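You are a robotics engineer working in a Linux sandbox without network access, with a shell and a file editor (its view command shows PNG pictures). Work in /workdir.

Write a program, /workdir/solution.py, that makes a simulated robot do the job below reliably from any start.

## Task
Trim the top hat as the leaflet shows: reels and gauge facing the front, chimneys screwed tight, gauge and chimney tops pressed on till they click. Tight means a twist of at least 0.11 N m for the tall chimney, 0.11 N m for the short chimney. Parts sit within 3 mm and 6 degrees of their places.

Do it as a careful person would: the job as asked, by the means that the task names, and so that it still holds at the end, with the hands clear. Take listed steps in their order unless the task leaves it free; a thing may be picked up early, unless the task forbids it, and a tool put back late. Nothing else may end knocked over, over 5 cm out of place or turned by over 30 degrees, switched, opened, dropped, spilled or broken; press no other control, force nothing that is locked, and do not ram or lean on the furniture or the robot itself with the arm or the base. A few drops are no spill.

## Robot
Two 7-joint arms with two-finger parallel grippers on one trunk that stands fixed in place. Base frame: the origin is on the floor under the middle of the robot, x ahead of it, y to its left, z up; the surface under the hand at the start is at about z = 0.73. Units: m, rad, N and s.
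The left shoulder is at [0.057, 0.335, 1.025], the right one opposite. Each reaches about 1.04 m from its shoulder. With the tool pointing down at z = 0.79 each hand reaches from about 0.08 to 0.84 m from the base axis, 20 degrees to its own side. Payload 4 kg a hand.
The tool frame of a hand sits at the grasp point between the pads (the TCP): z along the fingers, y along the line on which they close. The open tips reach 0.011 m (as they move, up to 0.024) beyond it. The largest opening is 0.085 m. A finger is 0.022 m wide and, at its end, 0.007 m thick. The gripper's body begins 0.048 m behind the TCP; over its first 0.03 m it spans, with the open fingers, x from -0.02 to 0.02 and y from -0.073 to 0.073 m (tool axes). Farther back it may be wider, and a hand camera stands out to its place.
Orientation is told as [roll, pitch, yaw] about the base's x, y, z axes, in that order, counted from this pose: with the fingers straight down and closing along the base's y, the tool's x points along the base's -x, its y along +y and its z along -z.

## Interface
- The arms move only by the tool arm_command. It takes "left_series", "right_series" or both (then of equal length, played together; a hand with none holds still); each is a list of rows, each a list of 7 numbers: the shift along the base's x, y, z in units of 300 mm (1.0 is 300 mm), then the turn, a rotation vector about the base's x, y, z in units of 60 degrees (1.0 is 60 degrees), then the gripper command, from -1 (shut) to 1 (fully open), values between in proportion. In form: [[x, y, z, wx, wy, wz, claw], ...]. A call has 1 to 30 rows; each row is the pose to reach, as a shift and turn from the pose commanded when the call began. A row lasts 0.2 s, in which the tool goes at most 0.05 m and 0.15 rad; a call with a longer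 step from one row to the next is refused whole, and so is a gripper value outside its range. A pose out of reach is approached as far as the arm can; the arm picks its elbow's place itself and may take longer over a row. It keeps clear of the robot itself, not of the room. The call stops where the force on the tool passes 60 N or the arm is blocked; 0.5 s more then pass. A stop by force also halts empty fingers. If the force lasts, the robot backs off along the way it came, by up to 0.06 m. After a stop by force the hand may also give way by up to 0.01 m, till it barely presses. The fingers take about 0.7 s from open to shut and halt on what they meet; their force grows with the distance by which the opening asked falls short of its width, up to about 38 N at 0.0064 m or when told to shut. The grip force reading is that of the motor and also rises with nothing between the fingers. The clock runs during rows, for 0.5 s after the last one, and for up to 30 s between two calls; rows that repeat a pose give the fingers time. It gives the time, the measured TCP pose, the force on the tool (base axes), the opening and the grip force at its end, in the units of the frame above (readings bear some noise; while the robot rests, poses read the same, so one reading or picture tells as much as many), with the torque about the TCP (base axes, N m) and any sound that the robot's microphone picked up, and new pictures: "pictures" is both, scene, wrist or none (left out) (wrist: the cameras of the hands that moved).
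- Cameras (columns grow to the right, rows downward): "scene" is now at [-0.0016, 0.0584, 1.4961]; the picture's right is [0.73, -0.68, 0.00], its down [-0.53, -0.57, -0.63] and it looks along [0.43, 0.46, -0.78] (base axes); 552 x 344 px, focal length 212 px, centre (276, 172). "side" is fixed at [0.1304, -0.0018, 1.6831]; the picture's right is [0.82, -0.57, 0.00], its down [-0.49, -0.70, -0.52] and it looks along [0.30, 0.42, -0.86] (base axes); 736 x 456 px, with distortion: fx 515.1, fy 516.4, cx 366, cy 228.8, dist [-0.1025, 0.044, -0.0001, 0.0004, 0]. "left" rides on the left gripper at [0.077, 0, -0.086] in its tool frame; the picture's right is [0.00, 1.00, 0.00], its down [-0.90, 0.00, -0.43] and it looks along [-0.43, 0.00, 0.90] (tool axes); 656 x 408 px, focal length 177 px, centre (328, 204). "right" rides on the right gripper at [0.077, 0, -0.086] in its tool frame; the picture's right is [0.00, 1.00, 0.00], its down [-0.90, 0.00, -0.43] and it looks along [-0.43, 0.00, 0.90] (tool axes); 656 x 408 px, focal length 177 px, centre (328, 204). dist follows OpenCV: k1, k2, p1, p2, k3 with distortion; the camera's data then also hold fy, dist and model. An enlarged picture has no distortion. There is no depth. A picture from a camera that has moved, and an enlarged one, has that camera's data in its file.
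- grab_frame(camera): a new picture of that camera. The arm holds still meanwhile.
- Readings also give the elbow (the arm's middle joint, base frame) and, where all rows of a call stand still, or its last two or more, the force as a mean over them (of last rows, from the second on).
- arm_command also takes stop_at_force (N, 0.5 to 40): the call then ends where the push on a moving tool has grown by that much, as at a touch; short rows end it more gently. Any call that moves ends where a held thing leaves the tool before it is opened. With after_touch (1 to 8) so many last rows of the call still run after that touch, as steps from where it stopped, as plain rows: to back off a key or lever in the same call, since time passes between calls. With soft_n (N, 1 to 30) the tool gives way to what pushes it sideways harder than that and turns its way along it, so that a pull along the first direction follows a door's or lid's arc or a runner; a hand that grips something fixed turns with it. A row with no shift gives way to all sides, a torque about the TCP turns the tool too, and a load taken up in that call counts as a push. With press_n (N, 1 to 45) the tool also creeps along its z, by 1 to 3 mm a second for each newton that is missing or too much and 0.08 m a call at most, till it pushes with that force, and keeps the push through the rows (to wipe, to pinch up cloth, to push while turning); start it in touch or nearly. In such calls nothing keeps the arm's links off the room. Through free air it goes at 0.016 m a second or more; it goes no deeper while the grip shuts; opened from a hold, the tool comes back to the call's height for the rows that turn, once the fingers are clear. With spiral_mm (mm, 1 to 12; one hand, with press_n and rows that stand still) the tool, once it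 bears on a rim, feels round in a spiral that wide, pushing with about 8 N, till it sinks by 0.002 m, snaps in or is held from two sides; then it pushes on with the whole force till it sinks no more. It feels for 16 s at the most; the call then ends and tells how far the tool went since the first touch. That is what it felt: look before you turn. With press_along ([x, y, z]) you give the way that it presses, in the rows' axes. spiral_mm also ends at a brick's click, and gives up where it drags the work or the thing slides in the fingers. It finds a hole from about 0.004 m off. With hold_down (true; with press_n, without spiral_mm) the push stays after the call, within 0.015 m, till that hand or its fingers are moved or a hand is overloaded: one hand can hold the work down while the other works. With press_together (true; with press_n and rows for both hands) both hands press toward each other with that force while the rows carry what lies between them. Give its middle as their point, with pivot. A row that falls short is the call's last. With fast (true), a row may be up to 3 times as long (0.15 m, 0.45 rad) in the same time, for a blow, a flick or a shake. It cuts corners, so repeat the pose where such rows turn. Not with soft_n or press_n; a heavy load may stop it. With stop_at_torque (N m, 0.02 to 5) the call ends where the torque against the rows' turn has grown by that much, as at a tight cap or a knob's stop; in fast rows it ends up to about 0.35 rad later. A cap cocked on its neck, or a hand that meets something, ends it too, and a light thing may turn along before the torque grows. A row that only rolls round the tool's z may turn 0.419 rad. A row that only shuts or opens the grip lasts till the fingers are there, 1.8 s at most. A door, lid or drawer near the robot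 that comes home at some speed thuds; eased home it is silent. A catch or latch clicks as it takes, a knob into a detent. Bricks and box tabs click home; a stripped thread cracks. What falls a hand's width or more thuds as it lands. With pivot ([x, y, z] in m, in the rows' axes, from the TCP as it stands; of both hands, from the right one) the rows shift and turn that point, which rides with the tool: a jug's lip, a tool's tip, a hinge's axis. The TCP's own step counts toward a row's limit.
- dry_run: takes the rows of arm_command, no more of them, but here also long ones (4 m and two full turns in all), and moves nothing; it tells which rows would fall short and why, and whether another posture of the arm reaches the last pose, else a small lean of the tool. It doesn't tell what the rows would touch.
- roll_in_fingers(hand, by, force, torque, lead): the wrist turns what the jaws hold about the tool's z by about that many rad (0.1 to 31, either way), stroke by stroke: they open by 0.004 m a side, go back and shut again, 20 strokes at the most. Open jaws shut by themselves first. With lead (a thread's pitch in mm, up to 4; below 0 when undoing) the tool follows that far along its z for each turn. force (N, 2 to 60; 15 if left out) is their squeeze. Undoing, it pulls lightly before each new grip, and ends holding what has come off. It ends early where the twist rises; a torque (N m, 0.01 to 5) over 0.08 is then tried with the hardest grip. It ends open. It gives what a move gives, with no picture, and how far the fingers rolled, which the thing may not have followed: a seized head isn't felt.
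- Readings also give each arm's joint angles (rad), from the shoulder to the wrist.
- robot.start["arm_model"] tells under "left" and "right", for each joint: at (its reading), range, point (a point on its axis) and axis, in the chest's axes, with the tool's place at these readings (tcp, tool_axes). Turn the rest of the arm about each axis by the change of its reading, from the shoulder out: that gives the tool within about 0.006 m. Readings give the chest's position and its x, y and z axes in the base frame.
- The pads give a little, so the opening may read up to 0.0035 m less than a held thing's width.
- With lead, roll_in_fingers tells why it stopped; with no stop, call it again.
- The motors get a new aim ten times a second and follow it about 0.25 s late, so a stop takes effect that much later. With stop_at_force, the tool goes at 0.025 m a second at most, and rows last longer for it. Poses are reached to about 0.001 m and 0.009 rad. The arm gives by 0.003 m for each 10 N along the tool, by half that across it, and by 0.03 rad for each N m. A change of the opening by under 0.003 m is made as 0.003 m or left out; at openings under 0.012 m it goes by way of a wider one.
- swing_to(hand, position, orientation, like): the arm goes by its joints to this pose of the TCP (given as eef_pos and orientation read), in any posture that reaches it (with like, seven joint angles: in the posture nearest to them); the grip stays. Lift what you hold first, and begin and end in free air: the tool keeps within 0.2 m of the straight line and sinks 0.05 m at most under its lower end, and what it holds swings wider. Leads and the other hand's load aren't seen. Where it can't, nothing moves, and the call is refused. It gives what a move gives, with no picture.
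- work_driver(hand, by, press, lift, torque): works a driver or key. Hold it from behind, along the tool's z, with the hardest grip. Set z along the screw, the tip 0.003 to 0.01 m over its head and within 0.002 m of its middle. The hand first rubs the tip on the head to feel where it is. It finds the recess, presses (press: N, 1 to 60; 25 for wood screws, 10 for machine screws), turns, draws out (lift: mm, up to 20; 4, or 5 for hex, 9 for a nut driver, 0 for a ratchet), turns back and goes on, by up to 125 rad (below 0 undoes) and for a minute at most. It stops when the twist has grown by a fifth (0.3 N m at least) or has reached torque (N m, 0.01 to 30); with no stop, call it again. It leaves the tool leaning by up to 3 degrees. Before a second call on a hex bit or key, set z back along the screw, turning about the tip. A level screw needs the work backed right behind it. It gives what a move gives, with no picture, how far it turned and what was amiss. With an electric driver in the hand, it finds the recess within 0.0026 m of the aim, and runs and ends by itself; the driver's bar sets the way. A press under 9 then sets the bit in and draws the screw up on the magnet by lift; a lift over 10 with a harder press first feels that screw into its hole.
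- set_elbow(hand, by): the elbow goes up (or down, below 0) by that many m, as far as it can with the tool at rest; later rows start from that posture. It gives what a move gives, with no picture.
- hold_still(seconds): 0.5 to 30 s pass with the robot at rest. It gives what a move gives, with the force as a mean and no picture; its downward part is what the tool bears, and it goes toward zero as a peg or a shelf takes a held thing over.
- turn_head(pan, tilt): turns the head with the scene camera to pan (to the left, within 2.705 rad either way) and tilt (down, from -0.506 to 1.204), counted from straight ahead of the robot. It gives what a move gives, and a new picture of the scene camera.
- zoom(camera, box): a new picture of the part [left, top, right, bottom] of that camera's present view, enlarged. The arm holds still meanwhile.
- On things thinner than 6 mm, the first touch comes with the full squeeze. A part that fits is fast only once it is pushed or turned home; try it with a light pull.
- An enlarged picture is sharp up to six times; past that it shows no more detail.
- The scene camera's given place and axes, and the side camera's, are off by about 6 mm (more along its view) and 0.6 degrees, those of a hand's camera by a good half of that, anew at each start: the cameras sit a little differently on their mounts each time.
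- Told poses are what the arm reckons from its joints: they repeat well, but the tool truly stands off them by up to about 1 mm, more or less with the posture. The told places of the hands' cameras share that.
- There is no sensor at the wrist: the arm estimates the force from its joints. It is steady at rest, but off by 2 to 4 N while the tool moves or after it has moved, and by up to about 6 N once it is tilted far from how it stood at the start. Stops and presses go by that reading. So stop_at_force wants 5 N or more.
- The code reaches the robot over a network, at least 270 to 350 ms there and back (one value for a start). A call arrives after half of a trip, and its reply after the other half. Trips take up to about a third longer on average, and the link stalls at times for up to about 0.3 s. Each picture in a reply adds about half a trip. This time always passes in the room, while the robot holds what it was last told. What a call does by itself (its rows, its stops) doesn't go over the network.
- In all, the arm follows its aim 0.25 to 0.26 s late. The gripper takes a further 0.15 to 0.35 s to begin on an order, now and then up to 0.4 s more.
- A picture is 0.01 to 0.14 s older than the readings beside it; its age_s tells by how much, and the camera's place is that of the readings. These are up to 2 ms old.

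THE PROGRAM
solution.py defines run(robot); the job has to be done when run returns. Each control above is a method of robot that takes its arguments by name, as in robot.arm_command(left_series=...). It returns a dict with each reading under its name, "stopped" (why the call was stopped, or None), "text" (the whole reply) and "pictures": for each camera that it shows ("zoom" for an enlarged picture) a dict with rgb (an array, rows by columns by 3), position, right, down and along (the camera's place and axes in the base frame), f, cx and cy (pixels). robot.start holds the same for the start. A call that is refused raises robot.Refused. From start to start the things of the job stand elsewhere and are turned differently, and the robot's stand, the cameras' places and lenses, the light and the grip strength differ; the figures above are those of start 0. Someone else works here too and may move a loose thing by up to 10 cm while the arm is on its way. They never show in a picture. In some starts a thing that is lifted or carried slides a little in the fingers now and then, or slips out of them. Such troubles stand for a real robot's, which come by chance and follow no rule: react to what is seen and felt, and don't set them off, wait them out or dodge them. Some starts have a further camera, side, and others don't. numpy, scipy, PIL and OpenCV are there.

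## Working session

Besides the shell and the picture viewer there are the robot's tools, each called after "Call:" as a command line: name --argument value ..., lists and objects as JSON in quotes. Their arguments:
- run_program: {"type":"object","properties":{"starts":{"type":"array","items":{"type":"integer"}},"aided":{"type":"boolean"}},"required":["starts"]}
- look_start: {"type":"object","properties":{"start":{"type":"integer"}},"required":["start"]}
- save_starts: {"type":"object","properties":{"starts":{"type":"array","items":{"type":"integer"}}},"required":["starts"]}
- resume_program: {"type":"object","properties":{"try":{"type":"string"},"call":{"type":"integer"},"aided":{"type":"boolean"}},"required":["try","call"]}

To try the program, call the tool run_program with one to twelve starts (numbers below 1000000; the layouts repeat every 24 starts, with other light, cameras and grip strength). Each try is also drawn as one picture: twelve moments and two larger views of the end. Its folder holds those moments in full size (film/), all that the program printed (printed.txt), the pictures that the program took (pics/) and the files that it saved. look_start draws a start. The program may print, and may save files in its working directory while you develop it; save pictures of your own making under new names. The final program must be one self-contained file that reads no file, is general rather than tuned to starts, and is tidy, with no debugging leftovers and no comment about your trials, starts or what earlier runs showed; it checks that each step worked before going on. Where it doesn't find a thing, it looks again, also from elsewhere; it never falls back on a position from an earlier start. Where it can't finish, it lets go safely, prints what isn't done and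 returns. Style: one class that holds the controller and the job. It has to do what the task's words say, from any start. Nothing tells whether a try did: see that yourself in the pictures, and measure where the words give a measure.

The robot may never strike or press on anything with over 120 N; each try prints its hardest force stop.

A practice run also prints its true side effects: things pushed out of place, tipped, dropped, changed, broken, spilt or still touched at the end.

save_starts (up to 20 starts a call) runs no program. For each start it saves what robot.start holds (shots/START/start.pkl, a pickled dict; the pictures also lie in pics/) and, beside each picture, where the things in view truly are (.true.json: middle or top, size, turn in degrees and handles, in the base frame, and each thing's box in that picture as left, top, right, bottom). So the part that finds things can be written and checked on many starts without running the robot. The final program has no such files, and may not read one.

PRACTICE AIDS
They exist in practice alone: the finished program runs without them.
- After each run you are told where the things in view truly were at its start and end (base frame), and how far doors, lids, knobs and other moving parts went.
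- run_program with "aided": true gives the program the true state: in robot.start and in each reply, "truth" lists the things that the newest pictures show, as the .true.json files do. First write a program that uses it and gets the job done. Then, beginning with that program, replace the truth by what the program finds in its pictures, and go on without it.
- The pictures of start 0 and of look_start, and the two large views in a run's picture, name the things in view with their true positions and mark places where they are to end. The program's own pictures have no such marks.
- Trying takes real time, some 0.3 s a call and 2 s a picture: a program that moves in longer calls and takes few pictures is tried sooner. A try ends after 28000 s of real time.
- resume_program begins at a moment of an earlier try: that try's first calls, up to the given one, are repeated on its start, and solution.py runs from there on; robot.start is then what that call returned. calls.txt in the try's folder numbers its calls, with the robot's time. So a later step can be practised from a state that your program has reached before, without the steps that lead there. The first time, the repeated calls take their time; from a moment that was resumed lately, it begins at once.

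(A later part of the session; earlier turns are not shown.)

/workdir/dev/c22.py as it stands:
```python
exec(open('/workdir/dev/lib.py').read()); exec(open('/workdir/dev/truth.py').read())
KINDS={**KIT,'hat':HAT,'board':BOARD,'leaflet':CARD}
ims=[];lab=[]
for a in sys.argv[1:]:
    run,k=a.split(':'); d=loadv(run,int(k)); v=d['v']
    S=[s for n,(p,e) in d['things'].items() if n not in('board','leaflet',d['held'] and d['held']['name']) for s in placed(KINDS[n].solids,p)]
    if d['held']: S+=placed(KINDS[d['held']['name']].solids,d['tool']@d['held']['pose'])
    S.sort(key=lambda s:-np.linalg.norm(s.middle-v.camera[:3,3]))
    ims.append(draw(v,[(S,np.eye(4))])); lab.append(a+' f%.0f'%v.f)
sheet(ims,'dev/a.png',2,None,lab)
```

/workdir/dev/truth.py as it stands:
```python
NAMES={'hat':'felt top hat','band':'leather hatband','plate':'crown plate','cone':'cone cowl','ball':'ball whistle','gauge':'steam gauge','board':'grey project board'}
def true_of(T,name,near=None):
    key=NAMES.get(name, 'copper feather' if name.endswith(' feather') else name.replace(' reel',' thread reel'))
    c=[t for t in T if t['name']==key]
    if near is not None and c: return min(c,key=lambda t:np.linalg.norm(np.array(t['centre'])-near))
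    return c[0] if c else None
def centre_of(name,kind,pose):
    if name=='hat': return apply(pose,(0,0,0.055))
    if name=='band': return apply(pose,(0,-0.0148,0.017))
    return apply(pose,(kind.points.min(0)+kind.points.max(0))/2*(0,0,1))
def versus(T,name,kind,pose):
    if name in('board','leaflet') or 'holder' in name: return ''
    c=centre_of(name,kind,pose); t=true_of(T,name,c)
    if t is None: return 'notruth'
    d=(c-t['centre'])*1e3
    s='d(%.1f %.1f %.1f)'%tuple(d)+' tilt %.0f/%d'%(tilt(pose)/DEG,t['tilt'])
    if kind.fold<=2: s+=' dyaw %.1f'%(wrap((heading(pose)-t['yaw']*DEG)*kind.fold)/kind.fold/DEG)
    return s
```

```bash
cd /workdir; grep -H twists runs/032*/log.txt | cut -c1-600; cat dev/x6.py; for r in runs/03[3-5]*; do echo $r; head -c 3500 $r/printed.txt; done
```

```text
runs/032_start0/log.txt:[263|541]   twists 0.58:0.01 1.17:-0.02 1.75:0.01 2.33:-0.03 2.92:0.01 2.96:0.05 3.00:0.07 3.04:0.07 3.08:0.04 3.12:0.13 3.17:0.01 3.21:-0.12 3.25:-0.01 3.29:0.01 3.33:-0.07 3.37:0.03 3.42:0.09 3.46:0.06 3.50:-0.02 3.54:0.21 3.58:0.09 3.62:-0.08 3.67:-0.02 3.71:0.01 3.75:-0.13 lean 0 TRUE in hat [ 34.   15.5 118. ] foot 95 yaw -47 tilt 0 hat -99.0
runs/032_start0/log.txt:[273|560]   twists 3.79:0.30 lean 0 TRUE in hat [ 33.4  16.7 118. ] foot 95 yaw -50 tilt 0 hat -101.0
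runs/032_start0/log.txt:[283|579]   twists 3.83:-0.01 lean 0 TRUE in hat [ 33.3  16.3 118. ] foot 95 yaw -65 tilt 0 hat -102.0
runs/032_start1/log.txt:[281|610]   twists 0.58:0.07 1.17:-0.01 1.75:-0.05 2.33:0.01 2.92:0.02 2.96:-0.05 3.00:-0.03 3.04:0.10 3.08:0.05 3.12:-0.18 3.17:0.03 3.21:-0.09 3.25:0.11 3.29:0.12 3.33:0.02 3.37:-0.08 3.42:0.06 3.46:0.28 3.50:0.30 lean 0 TRUE in hat [ 34.   16.7 118. ] foot 95 yaw 140 tilt 0 hat -104.0
runs/032_start1/log.txt:[374|821]   twists 0.58:0.04 1.17:0.03 1.75:-0.11 2.33:0.01 2.92:-0.00 2.96:-0.02 3.00:-0.05 3.04:0.12 3.08:-0.01 3.12:-0.05 3.17:0.14 3.21:0.09 3.25:-0.07 3.29:-0.06 3.33:0.06 3.37:-0.13 3.42:0.02 3.46:0.28 lean 0 TRUE in hat [-34.6  16.1 128. ] foot 94 yaw -81 tilt 0 hat -110.0
def run(robot):
    s=state_for(robot); DEV.append(s); name='short chimney'
    if name not in s.on_hat:
        s.things[name].pose=raised(s.where(LEAFLET[name]),THREAD); s.on_hat.append(name); s.turns[name]=0.
    def tr(tag,x=''):
        r=s.reply; s.look_at(name,0.05); T={t['name']:t for t in s.fresh}; h,c=T['felt top hat'],T[name]; t=s.tool()
        print(tag,'t%.0f'%r['time'],'hat',h['yaw'],h['centre'],h['tilt'],'rel',(c['yaw']-h['yaw'])%360,c['centre'][2],'| yaw %.1f roll %.1f'%(heading(t)/DEG,np.arcsin(t[2,1])/DEG),np.round(t[:3,3],4),'j7 %.2f'%r[s.hand+'_joint angles'][6],'F',r[s.hand+'_wrist_force'],'Mz',r[s.hand+'_moment'][2],r[s.hand+'_finger_force'],x)
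    def roll(by,tq,force=20):
        r=s.call('roll_in_fingers',hand=s.hand,by=by,force=force,torque=tq,lead=1.25)
        tr('roll %.2f %.2f'%(by,tq),[r.get('fingers rolled'),r.get('strokes'),r['stopped']]); return r
    hand,grasp,width,sweep=s.strokes(name); thing=s.things[name]
    while not s.take_hold(name,hand,grasp,width): pass
    tr('start','lean %.0f sweep %.0f'%(np.arccos(min(1,-s.tool()[2,2]))/DEG,sweep/DEG))
    start,axis=thing.pose@grasp,thing.pose[:3,3]
    def stroke(angle,sink): return [raised(turn(-Z*angle*share,axis)@start,-sink*share) for share in np.linspace(0,1,int(angle/0.1)+2)]
    if -s.tool()[2,2]>0.995:
        for tq in (0.05,0.08,0.11,0.14,0.17,0.2,0.25):
            for _ in range(4):
                if roll(14 if tq==0.05 else 3,tq)['stopped']: break
    else:
        done=0
        while done<2.74:
            angle=min(sweep,(2.75-done)*2*np.pi); sink=PITCH*angle/2/np.pi
            s.play(paced(stroke(angle,sink),0.2,0.66)); done+=angle/2/np.pi; s.grip(width+2*GAP); start=raised(start,-sink)
            s.play(paced(stroke(angle,0)[::-1],0.2,0.66)); s.mind_elbow(angle/2); s.grip(0); tr('own %.2f'%done)
        s.grip(width+2*GAP); s.play(paced(stroke(sweep/2,0),0.2,0.66)); mid=s.tool(); n=0
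        for k in range(14):
            s.opening[s.hand]=width+2*GAP; s.move(mid@turn(-Z*0.15)); r=roll(0.3,0.14); mid=raised(mid,-0.06*MM); n+=bool(r['stopped'])
            if n==3: break
runs/033_start0
resumed from /workdir/runs/027_start6/state_156_3269.pkl 327.0
start t339 hat -90.0 [0.45, 0.499, 0.794] 0 rel 29.0 0.861 | yaw 77.6 roll 0.3 [0.466  0.4647 0.8655] j7 -1.63 F [2.5, -0.2, 0.8] Mz 0.31 37.8 lean 0 sweep 210
roll 14.00 0.05 t392 hat -90.0 [0.45, 0.499, 0.794] 0 rel 310.0 0.858 | yaw 175.6 roll -0.2 [0.4658 0.4649 0.863 ] j7 2.76 F [0.3, -0.3, -0.1] Mz 0.06 0.0 [13.998, 5, None]
roll 14.00 0.05 t432 hat -91.0 [0.45, 0.498, 0.794] 0 rel 31.0 0.857 | yaw -52.2 roll -0.3 [0.4658 0.4645 0.8621] j7 0.95 F [-0.3, -0.1, 1.1] Mz 0.08 0.0 [4.904, 4, 'the twist at the wrist rose to the torque asked for']
roll 3.00 0.08 t444 hat -91.0 [0.45, 0.498, 0.794] 0 rel 21.0 0.857 | yaw -57.0 roll -0.1 [0.4659 0.4645 0.8621] j7 1.02 F [0.2, 0.1, 0.4] Mz 0.26 0.0 [0.035, 2, 'the twist at the wrist rose to the torque asked for']
roll 3.00 0.11 t457 hat -91.0 [0.451, 0.497, 0.794] 0 rel 14.0 0.857 | yaw -59.8 roll 0.0 [0.466  0.464  0.8621] j7 1.06 F [-0.7, -0.4, 0.4] Mz 0.1 0.1 [0.035, 2, 'the twist at the wrist rose to the torque asked for']
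roll 3.00 0.14 t470 hat -91.0 [0.452, 0.496, 0.794] 0 rel 13.0 0.857 | yaw -60.9 roll -0.1 [0.4668 0.463  0.8621] j7 1.07 F [0.3, 0.4, -0.1] Mz 0.16 0.1 [0.0, 2, 'the twist at the wrist rose to the torque asked for']
roll 3.00 0.17 t482 hat -91.0 [0.453, 0.495, 0.794] 0 rel 12.0 0.857 | yaw -61.5 roll 0.0 [0.4674 0.462  0.8622] j7 1.08 F [-0.6, -0.6, 0.2] Mz 0.07 0.0 [0.017, 2, 'the twist at the wrist rose to the torque asked for']
roll 3.00 0.20 t495 hat -95.0 [0.454, 0.495, 0.794] 0 rel 15.0 0.857 | yaw -62.5 roll -0.0 [0.4671 0.4609 0.8624] j7 1.10 F [-0.1, -0.6, -0.2] Mz -0.08 0.0 [0.017, 2, 'the twist at the wrist rose to the torque asked for']
roll 3.00 0.25 t508 hat -95.0 [0.456, 0.494, 0.794] 0 rel 13.0 0.857 | yaw -65.0 roll 0.0 [0.4674 0.4602 0.8623] j7 1.13 F [0.7, -0.6, 0.7] Mz -0.01 0.1 [0.017, 2, 'the twist at the wrist rose to the torque asked for']
runs/034_start2
resumed from /workdir/runs/032_start1/state_163_3546.pkl 354.5
Traceback (most recent call last):
  File "solution.py", line 1919, in run
    while not s.take_hold(name,hand,grasp,width): pass
              ~~~~~~~~~~~^^^^^^^^^^^^^^^^^^^^^^^
  File "solution.py", line 1424, in take_hold
    raise Trouble(f"the fingers didn't get hold of the {name}")
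<run_path>.Trouble: the fingers didn't get hold of the short chimney
runs/035_start2
resumed from /workdir/runs/032_start2/state_185_3541.pkl 354.5
start t366 hat -135.0 [0.743, 0.105, 0.794] 0 rel 36.0 0.861 | yaw 45.1 roll 0.1 [0.7254 0.0662 0.8677] j7 -1.44 F [0.8, -3.3, 0.7] Mz 0.06 34.3 lean 15 sweep 135
own 0.38 t380 hat -135.0 [0.742, 0.105, 0.794] 0 rel 261.0 0.86 | yaw 45.2 roll -0.4 [0.7259 0.0669 0.8671] j7 -1.44 F [-1.4, 0.1, -0.4] Mz -0.13 34.0 
own 0.75 t393 hat -136.0 [0.741, 0.103, 0.794] 0 rel 135.0 0.86 | yaw 45.2 roll 0.3 [0.7261 0.0662 0.8671] j7 -1.45 F [-0.3, -3.2, -0.7] Mz 0.08 34.0 
own 1.12 t406 hat -136.0 [0.741, 0.104, 0.794] 0 rel 356.0 0.859 | yaw 45.2 roll -0.2 [0.7266 0.0688 0.8658] j7 -1.42 F [-3.3, -0.5, 2.2] Mz 0.06 34.5 
own 1.50 t419 hat -136.0 [0.742, 0.106, 0.794] 0 rel 219.0 0.859 | yaw 45.2 roll -0.1 [0.7242 0.0672 0.8665] j7 -1.44 F [-2.9, 1.1, 1.3] Mz 0.15 33.4 
own 1.88 t432 hat -136.0 [0.743, 0.105, 0.794] 0 rel 85.0 0.858 | yaw 45.4 roll -0.1 [0.7256 0.066  0.8653] j7 -1.44 F [0.8, -1.8, -0.4] Mz 0.14 34.0 
own 2.25 t444 hat -136.0 [0.742, 0.104, 0.794] 0 rel 315.0 0.858 | yaw 45.4 roll 0.2 [0.7253 0.0664 0.8651] j7 -1.45 F [-1.0, -0.2, 0.5] Mz -0.16 33.3 
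own 2.62 t457 hat -136.0 [0.742, 0.104, 0.794] 0 rel 173.0 0.857 | yaw 45.0 roll -0.1 [0.7252 0.0661 0.8652] j7 -1.43 F [-1.5, 0.8, 0.7] Mz -0.02 33.4 
own 2.75 t465 hat -136.0 [0.742, 0.104, 0.794] 0 rel 127.0 0.857 | yaw 44.9 roll 0.1 [0.725  0.0661 0.8643] j7 -1.43 F [0.4, -2.9, 0.5] Mz -0.1 33.5 
roll 0.30 0.14 t477 hat -136.0 [0.742, 0.104, 0.794] 0 rel 113.0 0.857 | yaw -31.0 roll -2.2 [0.7248 0.0722 0.8639] j7 -0.18 F [0.9, -1.6, 0.4] Mz 0.08 0.1 [0.297, 1, None]
roll 0.30 0.14 t485 hat -136.0 [0.742, 0.104, 0.794] 0 rel 88.0 0.857 | yaw -31.3 roll -2.4 [0.7251 0.0712 0.864 ] j7 -0.14 F [-0.3, -1.1, -0.2] Mz -0.01 0.1 [0.297, 1, None]
roll 0.30 0.14 t493 hat -136.0 [0.742, 0.104, 0.794] 0 rel 72.0 0.857 | yaw -30.9 roll -1.9 [0.7247 0.0708 0.864 ] j7 -0.10 F [-1.1, 0.2, -0.1] Mz 0.13 0.1 [0.297, 1, None]
roll 0.30 0.14 t500 hat -136.0 [0.742, 0.104, 0.794] 0 rel 52.0 0.857 | yaw -30.9 roll -2.5 [0.7241 0.0712 0.8646] j7 -0.09 F [0.8, -0.3, 1.3] Mz 0.21 0.0 [0.297, 1, None]
roll 0.30 0.14 t508 hat -136.0 [0.742, 0.104, 0.794] 0 rel 37.0 0.857 | yaw -31.4 roll -2.4 [0.7253 0.0706 0.864 ] j7 -0.04 F [0.1, 0.2, -0.2] Mz -0.01 0.1 [0.297, 1, None]
roll 0.30 0.14 t522 hat -136.0 [0.742, 0.103, 0.794] 0 rel 24.0 0.857 | yaw -22.0 roll 0.3 [0.7243 0.0704 0.8644] j7 -0.18 F [-0.5, -0.5, 1.3] Mz 0.1 0.2 [0.035, 2, 'the twist at the wrist rose to the torque asked for']
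roll 0.30 0.14 t536 hat -136.0 [0.742, 0.103, 0.794] 0 rel 24.0 0.857 | yaw -22.4 roll -0.3 [0.7244 0.0695 0.8644] j7 -0.18 F [-0.9, -1.5, 1.4] Mz -0.04 0.1 [0.017, 2, 'the twist at the wrist rose to the torque asked for']
roll 0.30 0.14 t550 hat -136.0 [0.741, 0.102, 0.794] 0 rel 31.0 0.857 | yaw -14.2 roll 1.3 [0.7249 0.0684 0.8647] j7 -0.30 F [-0.4, -1.2, -1.4] Mz 0.2 0.1 [0.035, 2, 'the twist at the wrist rose to the torque asked for']
```

```bash
cd /workdir; OMP_NUM_THREADS=1 python3 dev/c22.py 041_start52:113 041_start52:123 041_start52:125 041_start52:122 041_start52:168 041_start52:170
```

```text
(no output)
```

View /workdir/dev/a.png

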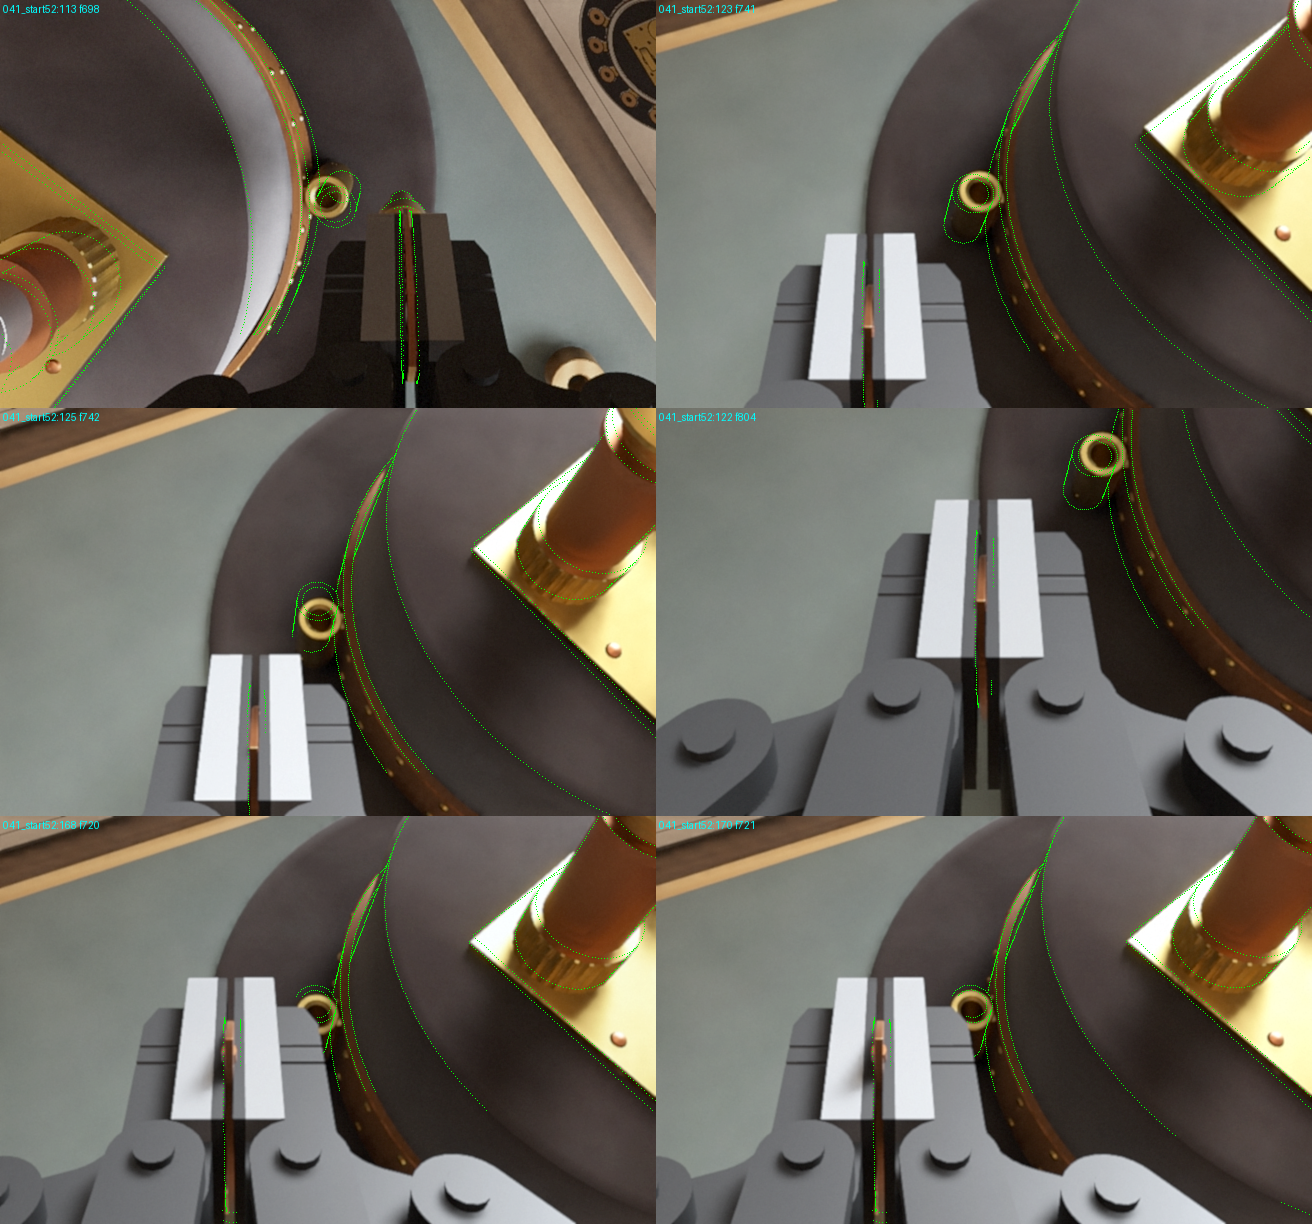

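```bash
cd /workdir; wc -l src/*.py; cat dev/build.sh; cat src/s7_job.py
```

```text
    93 src/s1_geom.py
   179 src/s2_solid.py
   110 src/s3_kit.py
   129 src/s4_motion.py
   221 src/s5_see.py
   217 src/s6_find.py
   957 src/s7_job.py
  1906 total
#!/bin/sh
cd /workdir; cat src/s*.py > solution.py
if [ $# -gt 0 ]; then cat dev/truth.py dev/log.py >> solution.py; for f in "$@"; do [ "$f" = log ] || cat dev/$f.py >> solution.py; done; fi
python3 -c "compile(open('solution.py').read(),'s','exec')"
# ---------------------------------------------------------------- the controller and the job

GAP = 5 * MM
PITCH, THREAD, TWIST, NIP = 1.25 * MM, 3.85 * MM, 0.15, 30 * DEG
FEELING = [np.zeros(3)] * 2 + [1.6 * MM * polar(1, angle)[:3, 0] for angle in (0, 180, 60, 240, 120, 300)]
ASIDE = [np.zeros(3)] + [polar(radius, angle)[:3, 3] for radius in (25, 50, 80) for angle in range(0, 360, 45)]
DOUBTFUL, SEEN, LIKELY, SURE = 0.33, 0.36, 0.47, 0.57


class Trouble(Exception):
    """A step didn't work out."""


class Impasse(Trouble):
    """A step didn't work out, and trying it again won't help."""


class HatTrimmer:
    def __init__(self, robot):
        self.robot, self.reply = robot, robot.start
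        self.lens = {hand: robot.start["pictures"][hand] for hand in SHOULDERS}
        self.mount = {hand: inverse(self.tool(hand)) @ camera_pose(self.lens[hand]) for hand in SHOULDERS}
        self.opening = {hand: self.width(hand) for hand in SHOULDERS}
        self.things, self.on_hat, self.done, self.calibrated, self.balked = {}, ["hat"], [], [], []
        self.hand, self.held, self.last_seen, self.home = None, None, {}, None
        self.tight, self.mistakes, self.examined, self.snapped = [], [], [], False

    # ------------------------------------------------------------ moving

    def call(self, name, **arguments):
        try:
            reply = getattr(self.robot, name)(**arguments)
        except self.robot.Refused as refusal:
            raise Trouble(f"the robot refused {name}: {refusal}") from None
        if "left_eef_pos" in reply:
            self.reply = reply
        self.snapped |= any(word in str(reply.get("heard")) for word in ("snap", "click"))
        return reply

    def tool(self, hand=None):
        hand = hand or self.hand
        pose = shift(self.reply[hand + "_eef_pos"])
        pose[:3, :3] = Rotation.from_euler("xyz", self.reply[hand + "_orientation"]).as_matrix()
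        return pose @ FINGERS_DOWN

    def width(self, hand=None):
        return self.reply[(hand or self.hand) + "_gripper_width"]

    def spin(self):
        joint = self.reply[self.hand + "_joint angles"][6] * SIDES[self.hand]
        return joint + wrap(arm_state(self.hand, self.tool())[2] - joint)

    def swivel(self):
        """How far the elbow is swung outward from its highest place."""
        _, middle, up, aside = elbow_circle(self.hand, self.tool())
        elbow = self.reply[self.hand + "_elbow"] - SHOULDERS[self.hand] - middle
        return np.arctan2(elbow @ aside, elbow @ up)

    def mind_elbow(self, roll=0.0):
        """Keeps the elbow swung out, which keeps the wrist bent; rolling the hand will drag it along."""
        drift, swivel = 0.25 * roll * SIDES[self.hand], self.swivel()
        up = elbow_circle(self.hand, self.tool())[2]
        if swivel > 0 and up[2] > 0.1 and not 18 * DEG < swivel + drift < 85 * DEG:
            wanted = np.clip(SWIVEL - 0.6 * drift, 20 * DEG, 85 * DEG)
            self.call("set_elbow", hand=self.hand, by=round(up[2] * (np.cos(wanted) - np.cos(swivel)), 4))

    def play(self, poses, **options):
        """Runs the tool through poses 0.2 s apart; tells whether it got to the last one."""
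        claw = float(np.clip(self.opening[self.hand] / 0.0425 - 1, -1, 1))
        for first in range(0, len(poses), 30):
            steps = [difference(self.tool(), pose) for pose in poses[first:first + 30]]
            rows = [[*(move / 0.3), *(spin / 60 / DEG), claw] for move, spin in steps]
            reply = self.call("arm_command", **{self.hand + "_series": np.round(rows, 6).tolist()}, **options)
            if self.held and self.width() < max(self.held.width - 6 * MM, 0.3 * self.held.width):
                self.lose_hold()
            if reply["stopped"] or "out of reach" in reply["text"]:
                return False
        return True

    def move(self, goal, speed=0.15, **options):
        return self.play(paced([self.tool(), goal], speed, 0.6), **options)

    def grip(self, opening):
        self.opening[self.hand] = opening
        self.play([self.tool()])
        return self.width()

    def lose_hold(self):
        name, self.held = self.held.name, None
        self.forget(name, self.tool()[:3, 3])
        raise Trouble(f"the {name} slipped out of the fingers")

    def body(self):
        """Points on the hand and on what it holds, in the tool's frame."""
        if self.held:
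            load = apply(self.held.pose, self.things[self.held.name].shape.points)
            return np.concatenate([hand_points(round(self.held.width / MM), 8 * MM), load])
        return hand_points(round(max(self.opening[self.hand], self.width()) / MM), 8 * MM)

    def slack(self, path, points, solids):
        """By how much a path keeps the room it should; it may be tighter near its ends."""
        ends = [clearance(apply(pose, points), solids) for pose in (path[0], path[-1])]
        along = np.cumsum([0] + [np.linalg.norm(a[:3, 3] - b[:3, 3]) for a, b in zip(path, path[1:])])
        wanted = np.minimum(*(end - 0.3 * abs(end) + 0.08 * way for end, way in zip(ends, (along, along[-1] - along))))
        return min(clearance(apply(pose, points), solids, 0.012) - min(want, 0.012) for pose, want in zip(path, wanted))

    def climb(self, pose, level, shifts, points, solids):
        """The pose lifted to a level, and drawn aside by one of the shifts if there is something over it."""
        if level <= pose[2, 3]:
            return pose
        tops = [within_reach(self.hand, shift(way + (level - pose[2, 3]) * Z) @ pose) for way in shifts]
        if len(tops) == 1:
            return tops[0]
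        return first_clear(tops, lambda top: min(self.slack(line(pose, top), points, solids),
                                                 clearance(apply(top, points), solids) - 0.012))[0]

    def travel(self, goal, *barriers):
        """Goes to a pose by the lowest path that is clear of everything known."""
        start, points, solids = self.tool(), self.body(), [*self.solids(self.held and self.held.name), *barriers]
        lowest = BOARD_TOP + 0.05 + max(pose[2, 3] - apply(pose, points)[:, 2].min() for pose in (start, goal))
        lowest *= np.linalg.norm((goal - start)[:2, 3]) > 0.06
        levels = [lowest, *max(start[2, 3], goal[2, 3], lowest) + np.array([0, 20, 45, 75, 110, 150, 200, 260]) * MM]

        def paths():
            for shifts, level in itertools.product((ASIDE[:1], ASIDE), levels):
                a, b = (self.climb(pose, level, shifts, points, solids) for pose in (start, goal))
                yield line(start, a)[:-1] + arc(self.hand, a, b, self.spin()) + line(b, goal)[1:]

        path, slack = first_clear(paths(), lambda path: self.slack(path, points, solids))
        if slack < -8 * MM:
            raise Trouble("no clear way for the hand")
        self.mind_elbow(arm_state(self.hand, goal)[2] - self.spin())
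        arrived = self.play(paced(path, 0.13 if self.held else 0.2, 0.66))
        self.mind_elbow()
        if not arrived and not (self.near(goal, 0.04, 0.5) and self.move(goal)):
            self.balked.append(goal)
            raise Trouble("the arm didn't get to its goal")

    def near(self, pose, length, angle):
        move, spin = difference(self.tool(), pose)
        return np.linalg.norm(move) < length and np.linalg.norm(spin) < angle

    def well_posed(self):
        return self.swivel() > 10 * DEG and self.reply[self.hand + "_joint angles"][1] > 0.1

    def park(self):
        """Takes the hand aside, in the posture from which all of the table is in reach."""
        spot = shift(SHOULDERS[self.hand] * (1, 1.5, 1) + (0.25, 0, 0.08)) @ FINGERS_DOWN
        pose = with_spin(self.hand, spot, np.clip(self.spin(), -1.5, 1.5))
        if not self.near(pose, 0.02, 0.2) and (self.well_posed() or self.tool()[2, 3] < 1.0):
            self.travel(pose)
        if not self.well_posed():
            angles = Rotation.from_matrix((with_spin(self.hand, spot, 0.0) @ FINGERS_DOWN)[:3, :3]).as_euler("xyz")
            self.call("swing_to", hand=self.hand, position=spot[:3, 3].tolist(), orientation=angles.tolist(), like=PARKED)

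    def use(self, hand):
        """Makes a hand the working one, with the other out of its way."""
        if hand != self.hand:
            self.hand = next(other for other in SHOULDERS if other != hand)
            self.park()
            self.hand = hand
        if not self.well_posed():
            self.park()

    # ------------------------------------------------------------ what is where

    def note(self, name, kind, pose, entry=0.0):
        self.things[name] = Record(shape=kind, pose=pose, entry=entry)

    def forget(self, name, point):
        del self.things[name]
        self.last_seen[name] = point

    def solids(self, *without):
        if "board" not in self.things:
            return [box((-2000, 2000), (-2000, 2000), (0, 1000))]
        return [solid for name, thing in self.things.items() if name not in without
                for solid in placed(thing.shape.solids, thing.pose)]

    def mates(self, name):
        """The things that stay with a thing: the rest of the hat, or the holder in which it stands."""
        thing = self.things[name]
        if name in self.on_hat:
            return [other for other in self.on_hat if other != name]
        return [other for other, stand in self.things.items()
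                if stand.shape is thing.shape.holder and np.linalg.norm((stand.pose - thing.pose)[:3, 3]) < 4 * MM]

    def update(self, name, pose):
        """Takes a new pose for a thing and its mates."""
        step = pose @ inverse(self.things[name].pose)
        for other in [name, *self.mates(name)]:
            self.things[other].pose = step @ self.things[other].pose

    def where(self, place):
        return self.things[place.carrier].pose @ place.pose

    def nearest_hand(self, point):
        return min(self.calibrated or SHOULDERS,
                   key=lambda hand: np.linalg.norm(SHOULDERS[hand] - point) - 0.12 * (hand == self.hand))

    # ------------------------------------------------------------ looking

    def picture(self, points, margin):
        """An enlarged picture by the working hand's camera that takes in the points."""
        lens, mount = self.lens[self.hand], self.mount[self.hand]
        q = apply(inverse(self.tool() @ mount), np.reshape(points, (-1, 3)))
        depth = np.maximum(q[:, 2:], 0.05)
        size = np.array(lens["rgb"].shape[1::-1])
        low, high = (np.clip((lens["cx"], lens["cy"]) + lens["f"] * (q[:, :2] + side * margin) / depth, 0, size)
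                     for side in (-1, 1))
        low, high = low.min(0), high.max(0)
        half = size / 2 * np.clip(np.max((high - low) / size), 0.22, 0.9)
        middle = np.clip((low + high) / 2, half, size - half)
        reply = self.call("zoom", camera=self.hand, box=np.round([*(middle - half), *(middle + half)], 1).tolist())
        screens = placed(hand_solids(round(self.width() / MM)), self.tool())
        return make_view(reply["pictures"]["zoom"], self.tool() @ mount, screens)

    def view_from(self, eye, spots, radius=0.05):
        """Brings the camera as near to `eye` as the arm allows, with the spots and what is round them in view."""
        poses, points, solids = ATTITUDES.copy(), self.body(), [*self.solids(), HEADROOM]
        marks = np.concatenate([spot + grid(radius, radius) for spot in np.reshape(spots, (-1, 3))])
        for _ in range(14):
            poses[:, :3, 3] = eye - poses[:, :3, :3] @ CAMERA[:3, 3]
            rays = unit(marks - eye) @ (poses @ CAMERA)[:, :3, :3]
            across, down = (np.arctan2(rays[..., k], rays[..., 2]) / DEG for k in (0, 1))
            outside = np.maximum(np.maximum(abs(across) - 50, abs(down + 17) - 25), 0)
            cost = (strain(self.hand, poses) + np.minimum(outside, 20).mean(1) / 2
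                    + 0.3 * abs(arm_state(self.hand, poses)[2] - self.spin()))
            for k in np.argsort(cost)[:12]:
                if cost[k] < 7 and clearance(apply(poses[k], points), solids, 0.03) >= 0.025:
                    return self.travel(poses[k].copy(), HEADROOM)
            level = (eye - SHOULDERS[self.hand]) * (1, 1, 0)
            eye = eye + unit(level) * np.clip(0.45 - np.linalg.norm(level), -0.03, 0.03) + 0.01 * Z
        raise Trouble("no place to look from")

    def find_hat(self):
        """Picks out likely hats in wide pictures and lets a hand's camera confirm one."""
        pictures = list(self.robot.start["pictures"].items())
        pictures = [picture for name, picture in pictures if name != "side"]
        for pan in (None, 0.0, 0.7, -0.7):
            if pan is not None:
                pictures = list(self.call("turn_head", pan=pan, tilt=0.9)["pictures"].values())
            for pose in likely_hats([make_view(picture, camera_pose(picture)) for picture in pictures]):
                top = apply(pose, 0.09 * Z)
                self.use(self.nearest_hand(top))
                self.view_from(top + 0.12 * toward_arm(self.hand, top) + 0.3 * Z, top, 0.13)
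                views = [self.picture(top, 0.13)]
                pose, _ = track(views, HAT.solids[:3], [pose], 0.04, 3 * MM, LYING_FLAT)
                poses = [pose @ at(0, 0, 0, yaw) for yaw in range(0, 360, 3)]
                pose, studs = track(views, HAT.solids[3:], poses, 3 * MM, MM, LYING_FLAT)
                pose, share = fit_pose(views, HAT.solids, pose, LYING_FLAT)
                if min(share, studs) > SEEN:
                    self.note("hat", HAT, pose)
                    self.note("board", BOARD, pose)
                    return
        raise Trouble("the hat is nowhere to be seen")

    def calibrate(self):
        """Finds how the hand's camera truly sits, from the crown seen with the wrist turned three ways."""
        hat, views, tools = self.things["hat"].pose, [], []
        top = apply(hat, 0.09 * Z)
        azimuth = np.arctan2(*toward_arm(self.hand, top)[1::-1])
        for spin in np.array([-2.0, 0.0, 2.0]) * (1 if self.spin() < 0 else -1):
            poses = [with_spin(self.hand, backed(shift(top) @ leaning(lean * DEG, azimuth, 0), 0.09), spin)
                     for lean in range(0, 50, 5)]
            poses = [pose for pose in poses if arm_state(self.hand, pose)[0] < 0.7
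                     and clearance(apply(pose, self.body()), self.solids()) > 0.012]
            if poses:
                self.travel(poses[0])
                views.append(self.picture(top, 0.1))
                tools.append(self.tool())
        mount = self.mount[self.hand]
< truncated lines 286-670 >
...lace.entry - rest - 3 * MM:
                    break
            if not place.entry or left < (0.3 * place.entry if place.entry > 0.02 else 2.8 * MM):
                return
            self.move(raised(above, 4 * MM), 0.06)
        raise Trouble(f"the {self.held.name} won't go onto its place")

    def press(self, name):
        """Pushes a part straight down with the shut fingertips till it is heard to snap in."""
        thing, others = self.things[name], self.solids(name)
        top = thing.shape.points[:, 2].max() * Z
        fingertip, points = ATTITUDES @ at(0, 3, -24), hand_points(0, 4 * MM)
        tools = shift(apply(thing.pose, top)) @ fingertip
        cost = np.array([strain(hand, tools) + strain(hand, raised(tools, 0.03)) + 30 * (1 + tools[:, 2, 2])
                         + 30 * tools[:, 2, 1] ** 2 + 0.5 * (hand != self.hand) for hand in self.calibrated])
        for hand, k in zip(*np.unravel_index(np.argsort(cost, None), cost.shape)):
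            if np.isinf(cost[hand, k]):
                raise Trouble(f"no room to press the {name}")
            if clearance(apply(tools[k], points), others) > 6 * MM:
                break
        self.use(self.calibrated[hand])
        self.opening[self.hand] = 0.0
        self.travel(raised(tools[k], 0.03))
        self.locate(name, self.look_at(name, 0.05), 0.006, 3 * DEG)
        tool = shift(apply(thing.pose, top)) @ fingertip[k]
        self.move(raised(tool, 6 * MM))
        for step in [7 * MM] + [3 * MM] * 18:
            self.move(raised(self.tool(), -step), 0.015)
            if self.snapped or self.reply[self.hand + "_wrist_force"][2] > 36:
                break
        self.move(raised(tool, 0.035), 0.05)
        if not self.snapped:
            raise Trouble(f"the {name} doesn't click")

    def seating(self, name):
        """Looks at a part's place: how the part lies there (None if it isn't to be seen), and whether that is right."""
        place = LEAFLET[name]
        view, kind, screens = self.look_at(name, 0.04), place.shape, self.screens(name)
        self.locate(place.carrier, view, 0.006, 3 * DEG)
        target = raised(self.where(place), THREAD * (place.joint == "screw"))
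        seats = turned(target, target[:3, 3], 12 * DEG * (kind.fold <= 2), kind.solids, 1.5 * MM)
        perches = [raised(target, height) for height in np.arange(place.entry, 8 * MM, -4 * MM)]
        fits = [fit_pose([view], kind.solids, target, SEATED, screens),
                track([view], kind.solids, seats, 3 * MM, 1.5 * MM, SEATED, screens),
                track([view], kind.solids, perches, 6 * MM, 1.5 * MM, LYING_ANYHOW, screens)]
        shares = [max(share, evidence([view], kind, pose, share, screens)) for pose, share in fits]
        if max(shares) < SEEN:
            return None, False
        best = np.argmax(np.subtract(shares, (0, 0.05, 0.2)))
        pose = fits[best][0]
        if best == 2 or abs(difference(target, pose)[1][2]) * (kind.fold <= 2) > 4 * DEG:
            return pose, False
        return levelled(pose, target[2, 3]) if kind is BAND or kind is PLATE else target, True

    def check(self, name):
        """Makes sure that a part that was let go sits at its place; if so it now belongs to the hat."""
        thing = self.things[name]
        pose, right = self.seating(name)
        if not right:
            spot = apply(thing.pose, thing.shape.mark)
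            self.view_from(spot + 0.13 * toward_arm(self.hand, spot, 0.7) + 0.17 * Z, spot)
            again, right = self.seating(name)
            pose = pose if again is None else again
        if pose is None:
            self.forget(name, thing.pose[:3, 3])
            raise Trouble(f"the {name} isn't on the hat")
        thing.pose = pose
        if not right:
            raise Trouble(f"the {name} doesn't sit right")
        self.on_hat.append(name)

    def strokes(self, name):
        """The hand, first grasp, width and sweep of the best clockwise strokes round a chimney."""
        kind, pose, others = self.things[name].shape, self.where(LEAFLET[name]), self.solids(name)
        cost = np.array([self.ease(hand, kind, pose, 0.0) for hand in self.calibrated])
        checked = np.zeros(cost.shape[1:], bool)
        while True:
            sums = np.cumsum([np.roll(cost, k, -1) for k in range(15)], 0)
            merit = np.array([sums[count] / (count + 1) + 12 / count for count in range(3, 15)])
            if np.isinf(merit.min()):
                raise Trouble(f"no room to turn the {name}")
            count, hand, k, first = np.unravel_index(merit.argmin(), merit.shape)
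            twins = (first - np.arange(count + 4)) % kind.fold
            if checked[k, twins].all():
                return self.calibrated[hand], kind.grasps[k, first], kind.widths[k], (count + 3) * 2 * np.pi / kind.fold
            for twin in twins[~checked[k, twins]]:
                cost[:, k, twin] += self.crowding(kind, pose, 0.0, pose @ kind.grasps[k, twin], kind.widths[k], others)
                checked[k, twin] = True

    def wind(self, name, grasp, first, last, sink=0.0):
        """Swings the tool clockwise round a chimney from one angle to another, while the chimney sinks."""
        thing = self.things[name]
        path = [raised(thing.pose, -sink * share) @ turn(-Z * (first + (last - first) * share)) @ grasp
                for share in np.linspace(0, 1, int(abs(last - first) / 0.1) + 2)]
        self.play(paced(path, 0.2, 0.66))
        thing.pose = raised(thing.pose, -sink)

    def roll_tight(self, tool, sweep):
        """Rolls a chimney on till the wrist meets the twist; the more the tool leans, the shorter the rolls."""
        roll = min(0.08 / max(np.hypot(*tool[:2, 2]), 0.13), sweep)
        for _ in range(int(8 / roll)):
            self.move(tool @ turn(-Z * roll / 2))
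            reply = self.call("roll_in_fingers", hand=self.hand, by=float(roll), force=20, torque=TWIST, lead=PITCH / MM)
            if "twist" in str(reply["stopped"]):
                return True
        return False

    def screw(self, name):
        """Runs a chimney nearly down in long strokes, rolls it tight and gives it a last nip."""
        thing, lead = self.things[name], PITCH / (2 * np.pi)
        hand, grasp, width, sweep = self.strokes(name)
        if not self.take_hold(name, hand, grasp, width):
            return
        while True:
            left = (thing.pose - self.where(LEAFLET[name]))[2, 3] / lead - np.pi / 2
            angle = np.clip(left, 0, sweep)
            self.wind(name, grasp, 0, angle, lead * angle)
            self.grip(width + 2 * GAP)
            if left < sweep + 0.1:
                break
            self.wind(name, grasp, angle, 0)
            self.mind_elbow(angle / 2)
            self.grip(0)
        self.wind(name, grasp, angle, sweep / 2, lead * np.pi / 2 * (left > 0))
        if self.roll_tight(self.tool(), sweep):
            self.tight.append(name)
            self.move(thing.pose @ turn(-Z * (sweep - NIP) / 2) @ grasp)
            self.grip(0)
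            self.wind(name, grasp, (sweep - NIP) / 2, (sweep + NIP) / 2, MM)
        self.let_go(width, self.standoff(thing.shape, grasp))
        thing.pose = self.where(LEAFLET[name])
        self.locate("plate", self.look_at("plate", 0.05), 0.008, 20 * DEG, thing.pose[:3, 3])
        if name not in self.tight:
            raise Trouble(f"the {name} doesn't get tight")

    def working_pose(self):
        """The hat's pose nearest to its home at which the places that are still empty are in reach."""
        hat, loose = self.things["hat"].pose, self.solids("board", *self.on_hat)
        places = [place for name, place in LEAFLET.items() if name not in self.on_hat]
        way = unit((SHOULDERS[self.nearest_hand(hat[:3, 3])] - hat[:3, 3]) * (1, 1, 0))
        brim = skin(HAT.solids[:1], 0.01)

        def burden(length, yaw):
            pose = shift(way * length) @ self.home @ at(0, 0, 0, yaw)
            step, others = pose @ inverse(hat), self.solids(*self.on_hat)
            others += placed([solid for name in self.on_hat for solid in
                              placed(self.things[name].shape.solids, self.things[name].pose)], step)
            if length and clearance(apply(pose, brim), loose) < 5 * MM:
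                return np.inf, pose
            worst = max(self.easiest(place.shape, step @ self.where(place), place.entry, others) for place in places)
            return worst + 40 * length + yaw / 12, pose

        return min(itertools.starmap(burden, itertools.product((0, 0.02, 0.04), (0, 12, 24))), key=lambda pair: pair[0])[1]

    def easiest(self, kind, pose, entry, others):
        """The least that it costs to hold a part at a pose."""
        cost = np.min([self.ease(hand, kind, pose, entry) for hand in self.calibrated], 0)
        least = np.inf
        for k, twin in zip(*np.unravel_index(np.argsort(cost, None), cost.shape)):
            if cost[k, twin] >= least:
                break
            tool = pose @ kind.grasps[k, twin]
            least = min(least, cost[k, twin] + self.crowding(kind, pose, entry, tool, kind.widths[k], others))
        return least

    def hat_is_at(self, pose):
        move, spin = difference(self.things["hat"].pose, pose)
        return np.linalg.norm(move) < 0.012 and np.linalg.norm(spin) < 6 * DEG

    def slide_hat(self, pose, name):
        """Slides the hat to a pose by one of the parts that are fast on it."""
        if self.hat_is_at(pose):
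            return
        thing, others = self.things[name], self.solids(name)
        kind, step = thing.shape, pose @ inverse(self.things["hat"].pose)
        cost = np.array([self.ease(hand, kind, thing.pose, 0) + self.ease(hand, kind, step @ thing.pose, 0)
                         for hand in self.calibrated])
        for hand, k, twin in zip(*np.unravel_index(np.argsort(cost, None), cost.shape)):
            grasp, width = kind.grasps[k, twin], kind.widths[k]
            if np.isinf(cost[hand, k, twin]):
                raise Trouble("no way to slide the hat")
            if self.crowding(kind, thing.pose, 0, thing.pose @ grasp, width, others) < 0.5:
                break
        self.drag(name, Record(hand=self.calibrated[hand], grasp=grasp, width=width), step @ thing.pose, "plate")

    # ------------------------------------------------------------ the job

    def put_away(self):
        """Sets down whatever is still held, where there is room."""
        held = self.held
        thing = self.things[held.name]
        for place in sorted(self.stops(held.name), key=lambda place: tilt(place.pose)):
            try:
                goal = self.goal(place, self.tool())
            except Trouble:
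                continue
            self.put(place, goal)
            thing.pose, thing.entry = self.where(place), place.entry
            break
        self.let_go(held.width, self.standoff(thing.shape, inverse(held.pose)))

    def seek(self, name):
        """Looks for a lost part; if it was last seen over its place, it may have dropped onto that."""
        place = LEAFLET[name]
        if name in self.last_seen and np.linalg.norm(self.last_seen[name][:2] - self.where(place)[:2, 3]) < 0.04:
            self.note(name, place.shape, self.where(place), place.entry)
            with contextlib.suppress(Trouble):
                self.check(name)
        if name not in self.things:
            self.survey([name])
        if name not in self.things:
            raise Impasse(f"the {name} is nowhere to be seen")

    def bring(self, name):
        """Makes one move with a part: to its place, or to a stop on the way there."""
        if name not in self.things:
            return self.seek(name)
        move = self.plan(name)
        if move.place.carrier == "board" and not self.things[name].shape.lifts.all():
            return self.drag(name, move, self.where(move.place), name)
        if not self.pick(name, move):
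            return
        self.put(move.place, move.goal)
        thing, grasp = self.things[name], inverse(self.held.pose)
        thing.pose, thing.entry = self.where(move.place), move.place.entry
        self.let_go(move.width, self.standoff(thing.shape, grasp))
        if move.place is LEAFLET[name]:
            self.check(name)

    def persist(self, step, done, tries):
        """Repeats a step till it is done, recovering from what goes wrong unless that keeps coming back."""
        troubles = []
        for _ in range(tries):
            if done():
                return
            try:
                if self.held:
                    self.put_away()
                step()
            except Trouble as trouble:
                troubles.append(str(trouble))
                if isinstance(trouble, Impasse) or troubles.count(str(trouble)) > 3:
                    raise
        if not done():
            raise Trouble(troubles[-1] if troubles else "a step took too many tries")

    def get_ready(self):
        self.find_hat()
        for hand in sorted(SHOULDERS, key=lambda hand: hand != self.hand):
            if hand == self.hand or np.linalg.norm(self.things["hat"].pose[:2, 3] - SHOULDERS[hand][:2]) < 0.87:
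                self.use(hand)
                self.calibrate()
            if "leaflet" not in self.things:
                self.find_card()
        self.things["board"].pose = self.things["hat"].pose
        self.survey(list(LEAFLET))

    def fit(self, name):
        """Brings a part to its place and makes it fast."""
        joint = LEAFLET[name].joint
        self.persist(lambda: self.bring(name), lambda: name in self.on_hat, 20)
        if joint == "screw":
            self.persist(lambda: self.screw(name), lambda: name in self.tight, 3)
        if joint == "click":
            self.persist(lambda: self.press(name), lambda: self.snapped, 3)
        self.done.append(name)

    def shift_hat(self, pose, handle):
        self.persist(lambda: self.slide_hat(pose, handle), lambda: self.hat_is_at(pose), 3)

    def trim(self):
        self.get_ready()
        for name in LEAFLET:
            self.fit(name)
            if name == "plate":
                self.home = self.things["hat"].pose
            if name == "tall chimney":
                self.shift_hat(self.working_pose(), "plate")
        self.shift_hat(self.home, "short chimney")

    def withdraw(self):
        """Sets down what is held and takes the hand clear of the hat."""
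        with contextlib.suppress(Trouble):
            if self.held:
                self.put_away()
        with contextlib.suppress(Trouble):
            if self.hand:
                self.park()

    def run(self):
        try:
            self.trim()
        except Trouble as trouble:
            print(f"Stopped: {trouble}.")
        self.withdraw()
        undone = [name for name in LEAFLET if name not in self.done]
        print("Not done: " + ", ".join(undone) + "." if undone else "The hat is trimmed.")


def run(robot):
    HatTrimmer(robot).run()
```

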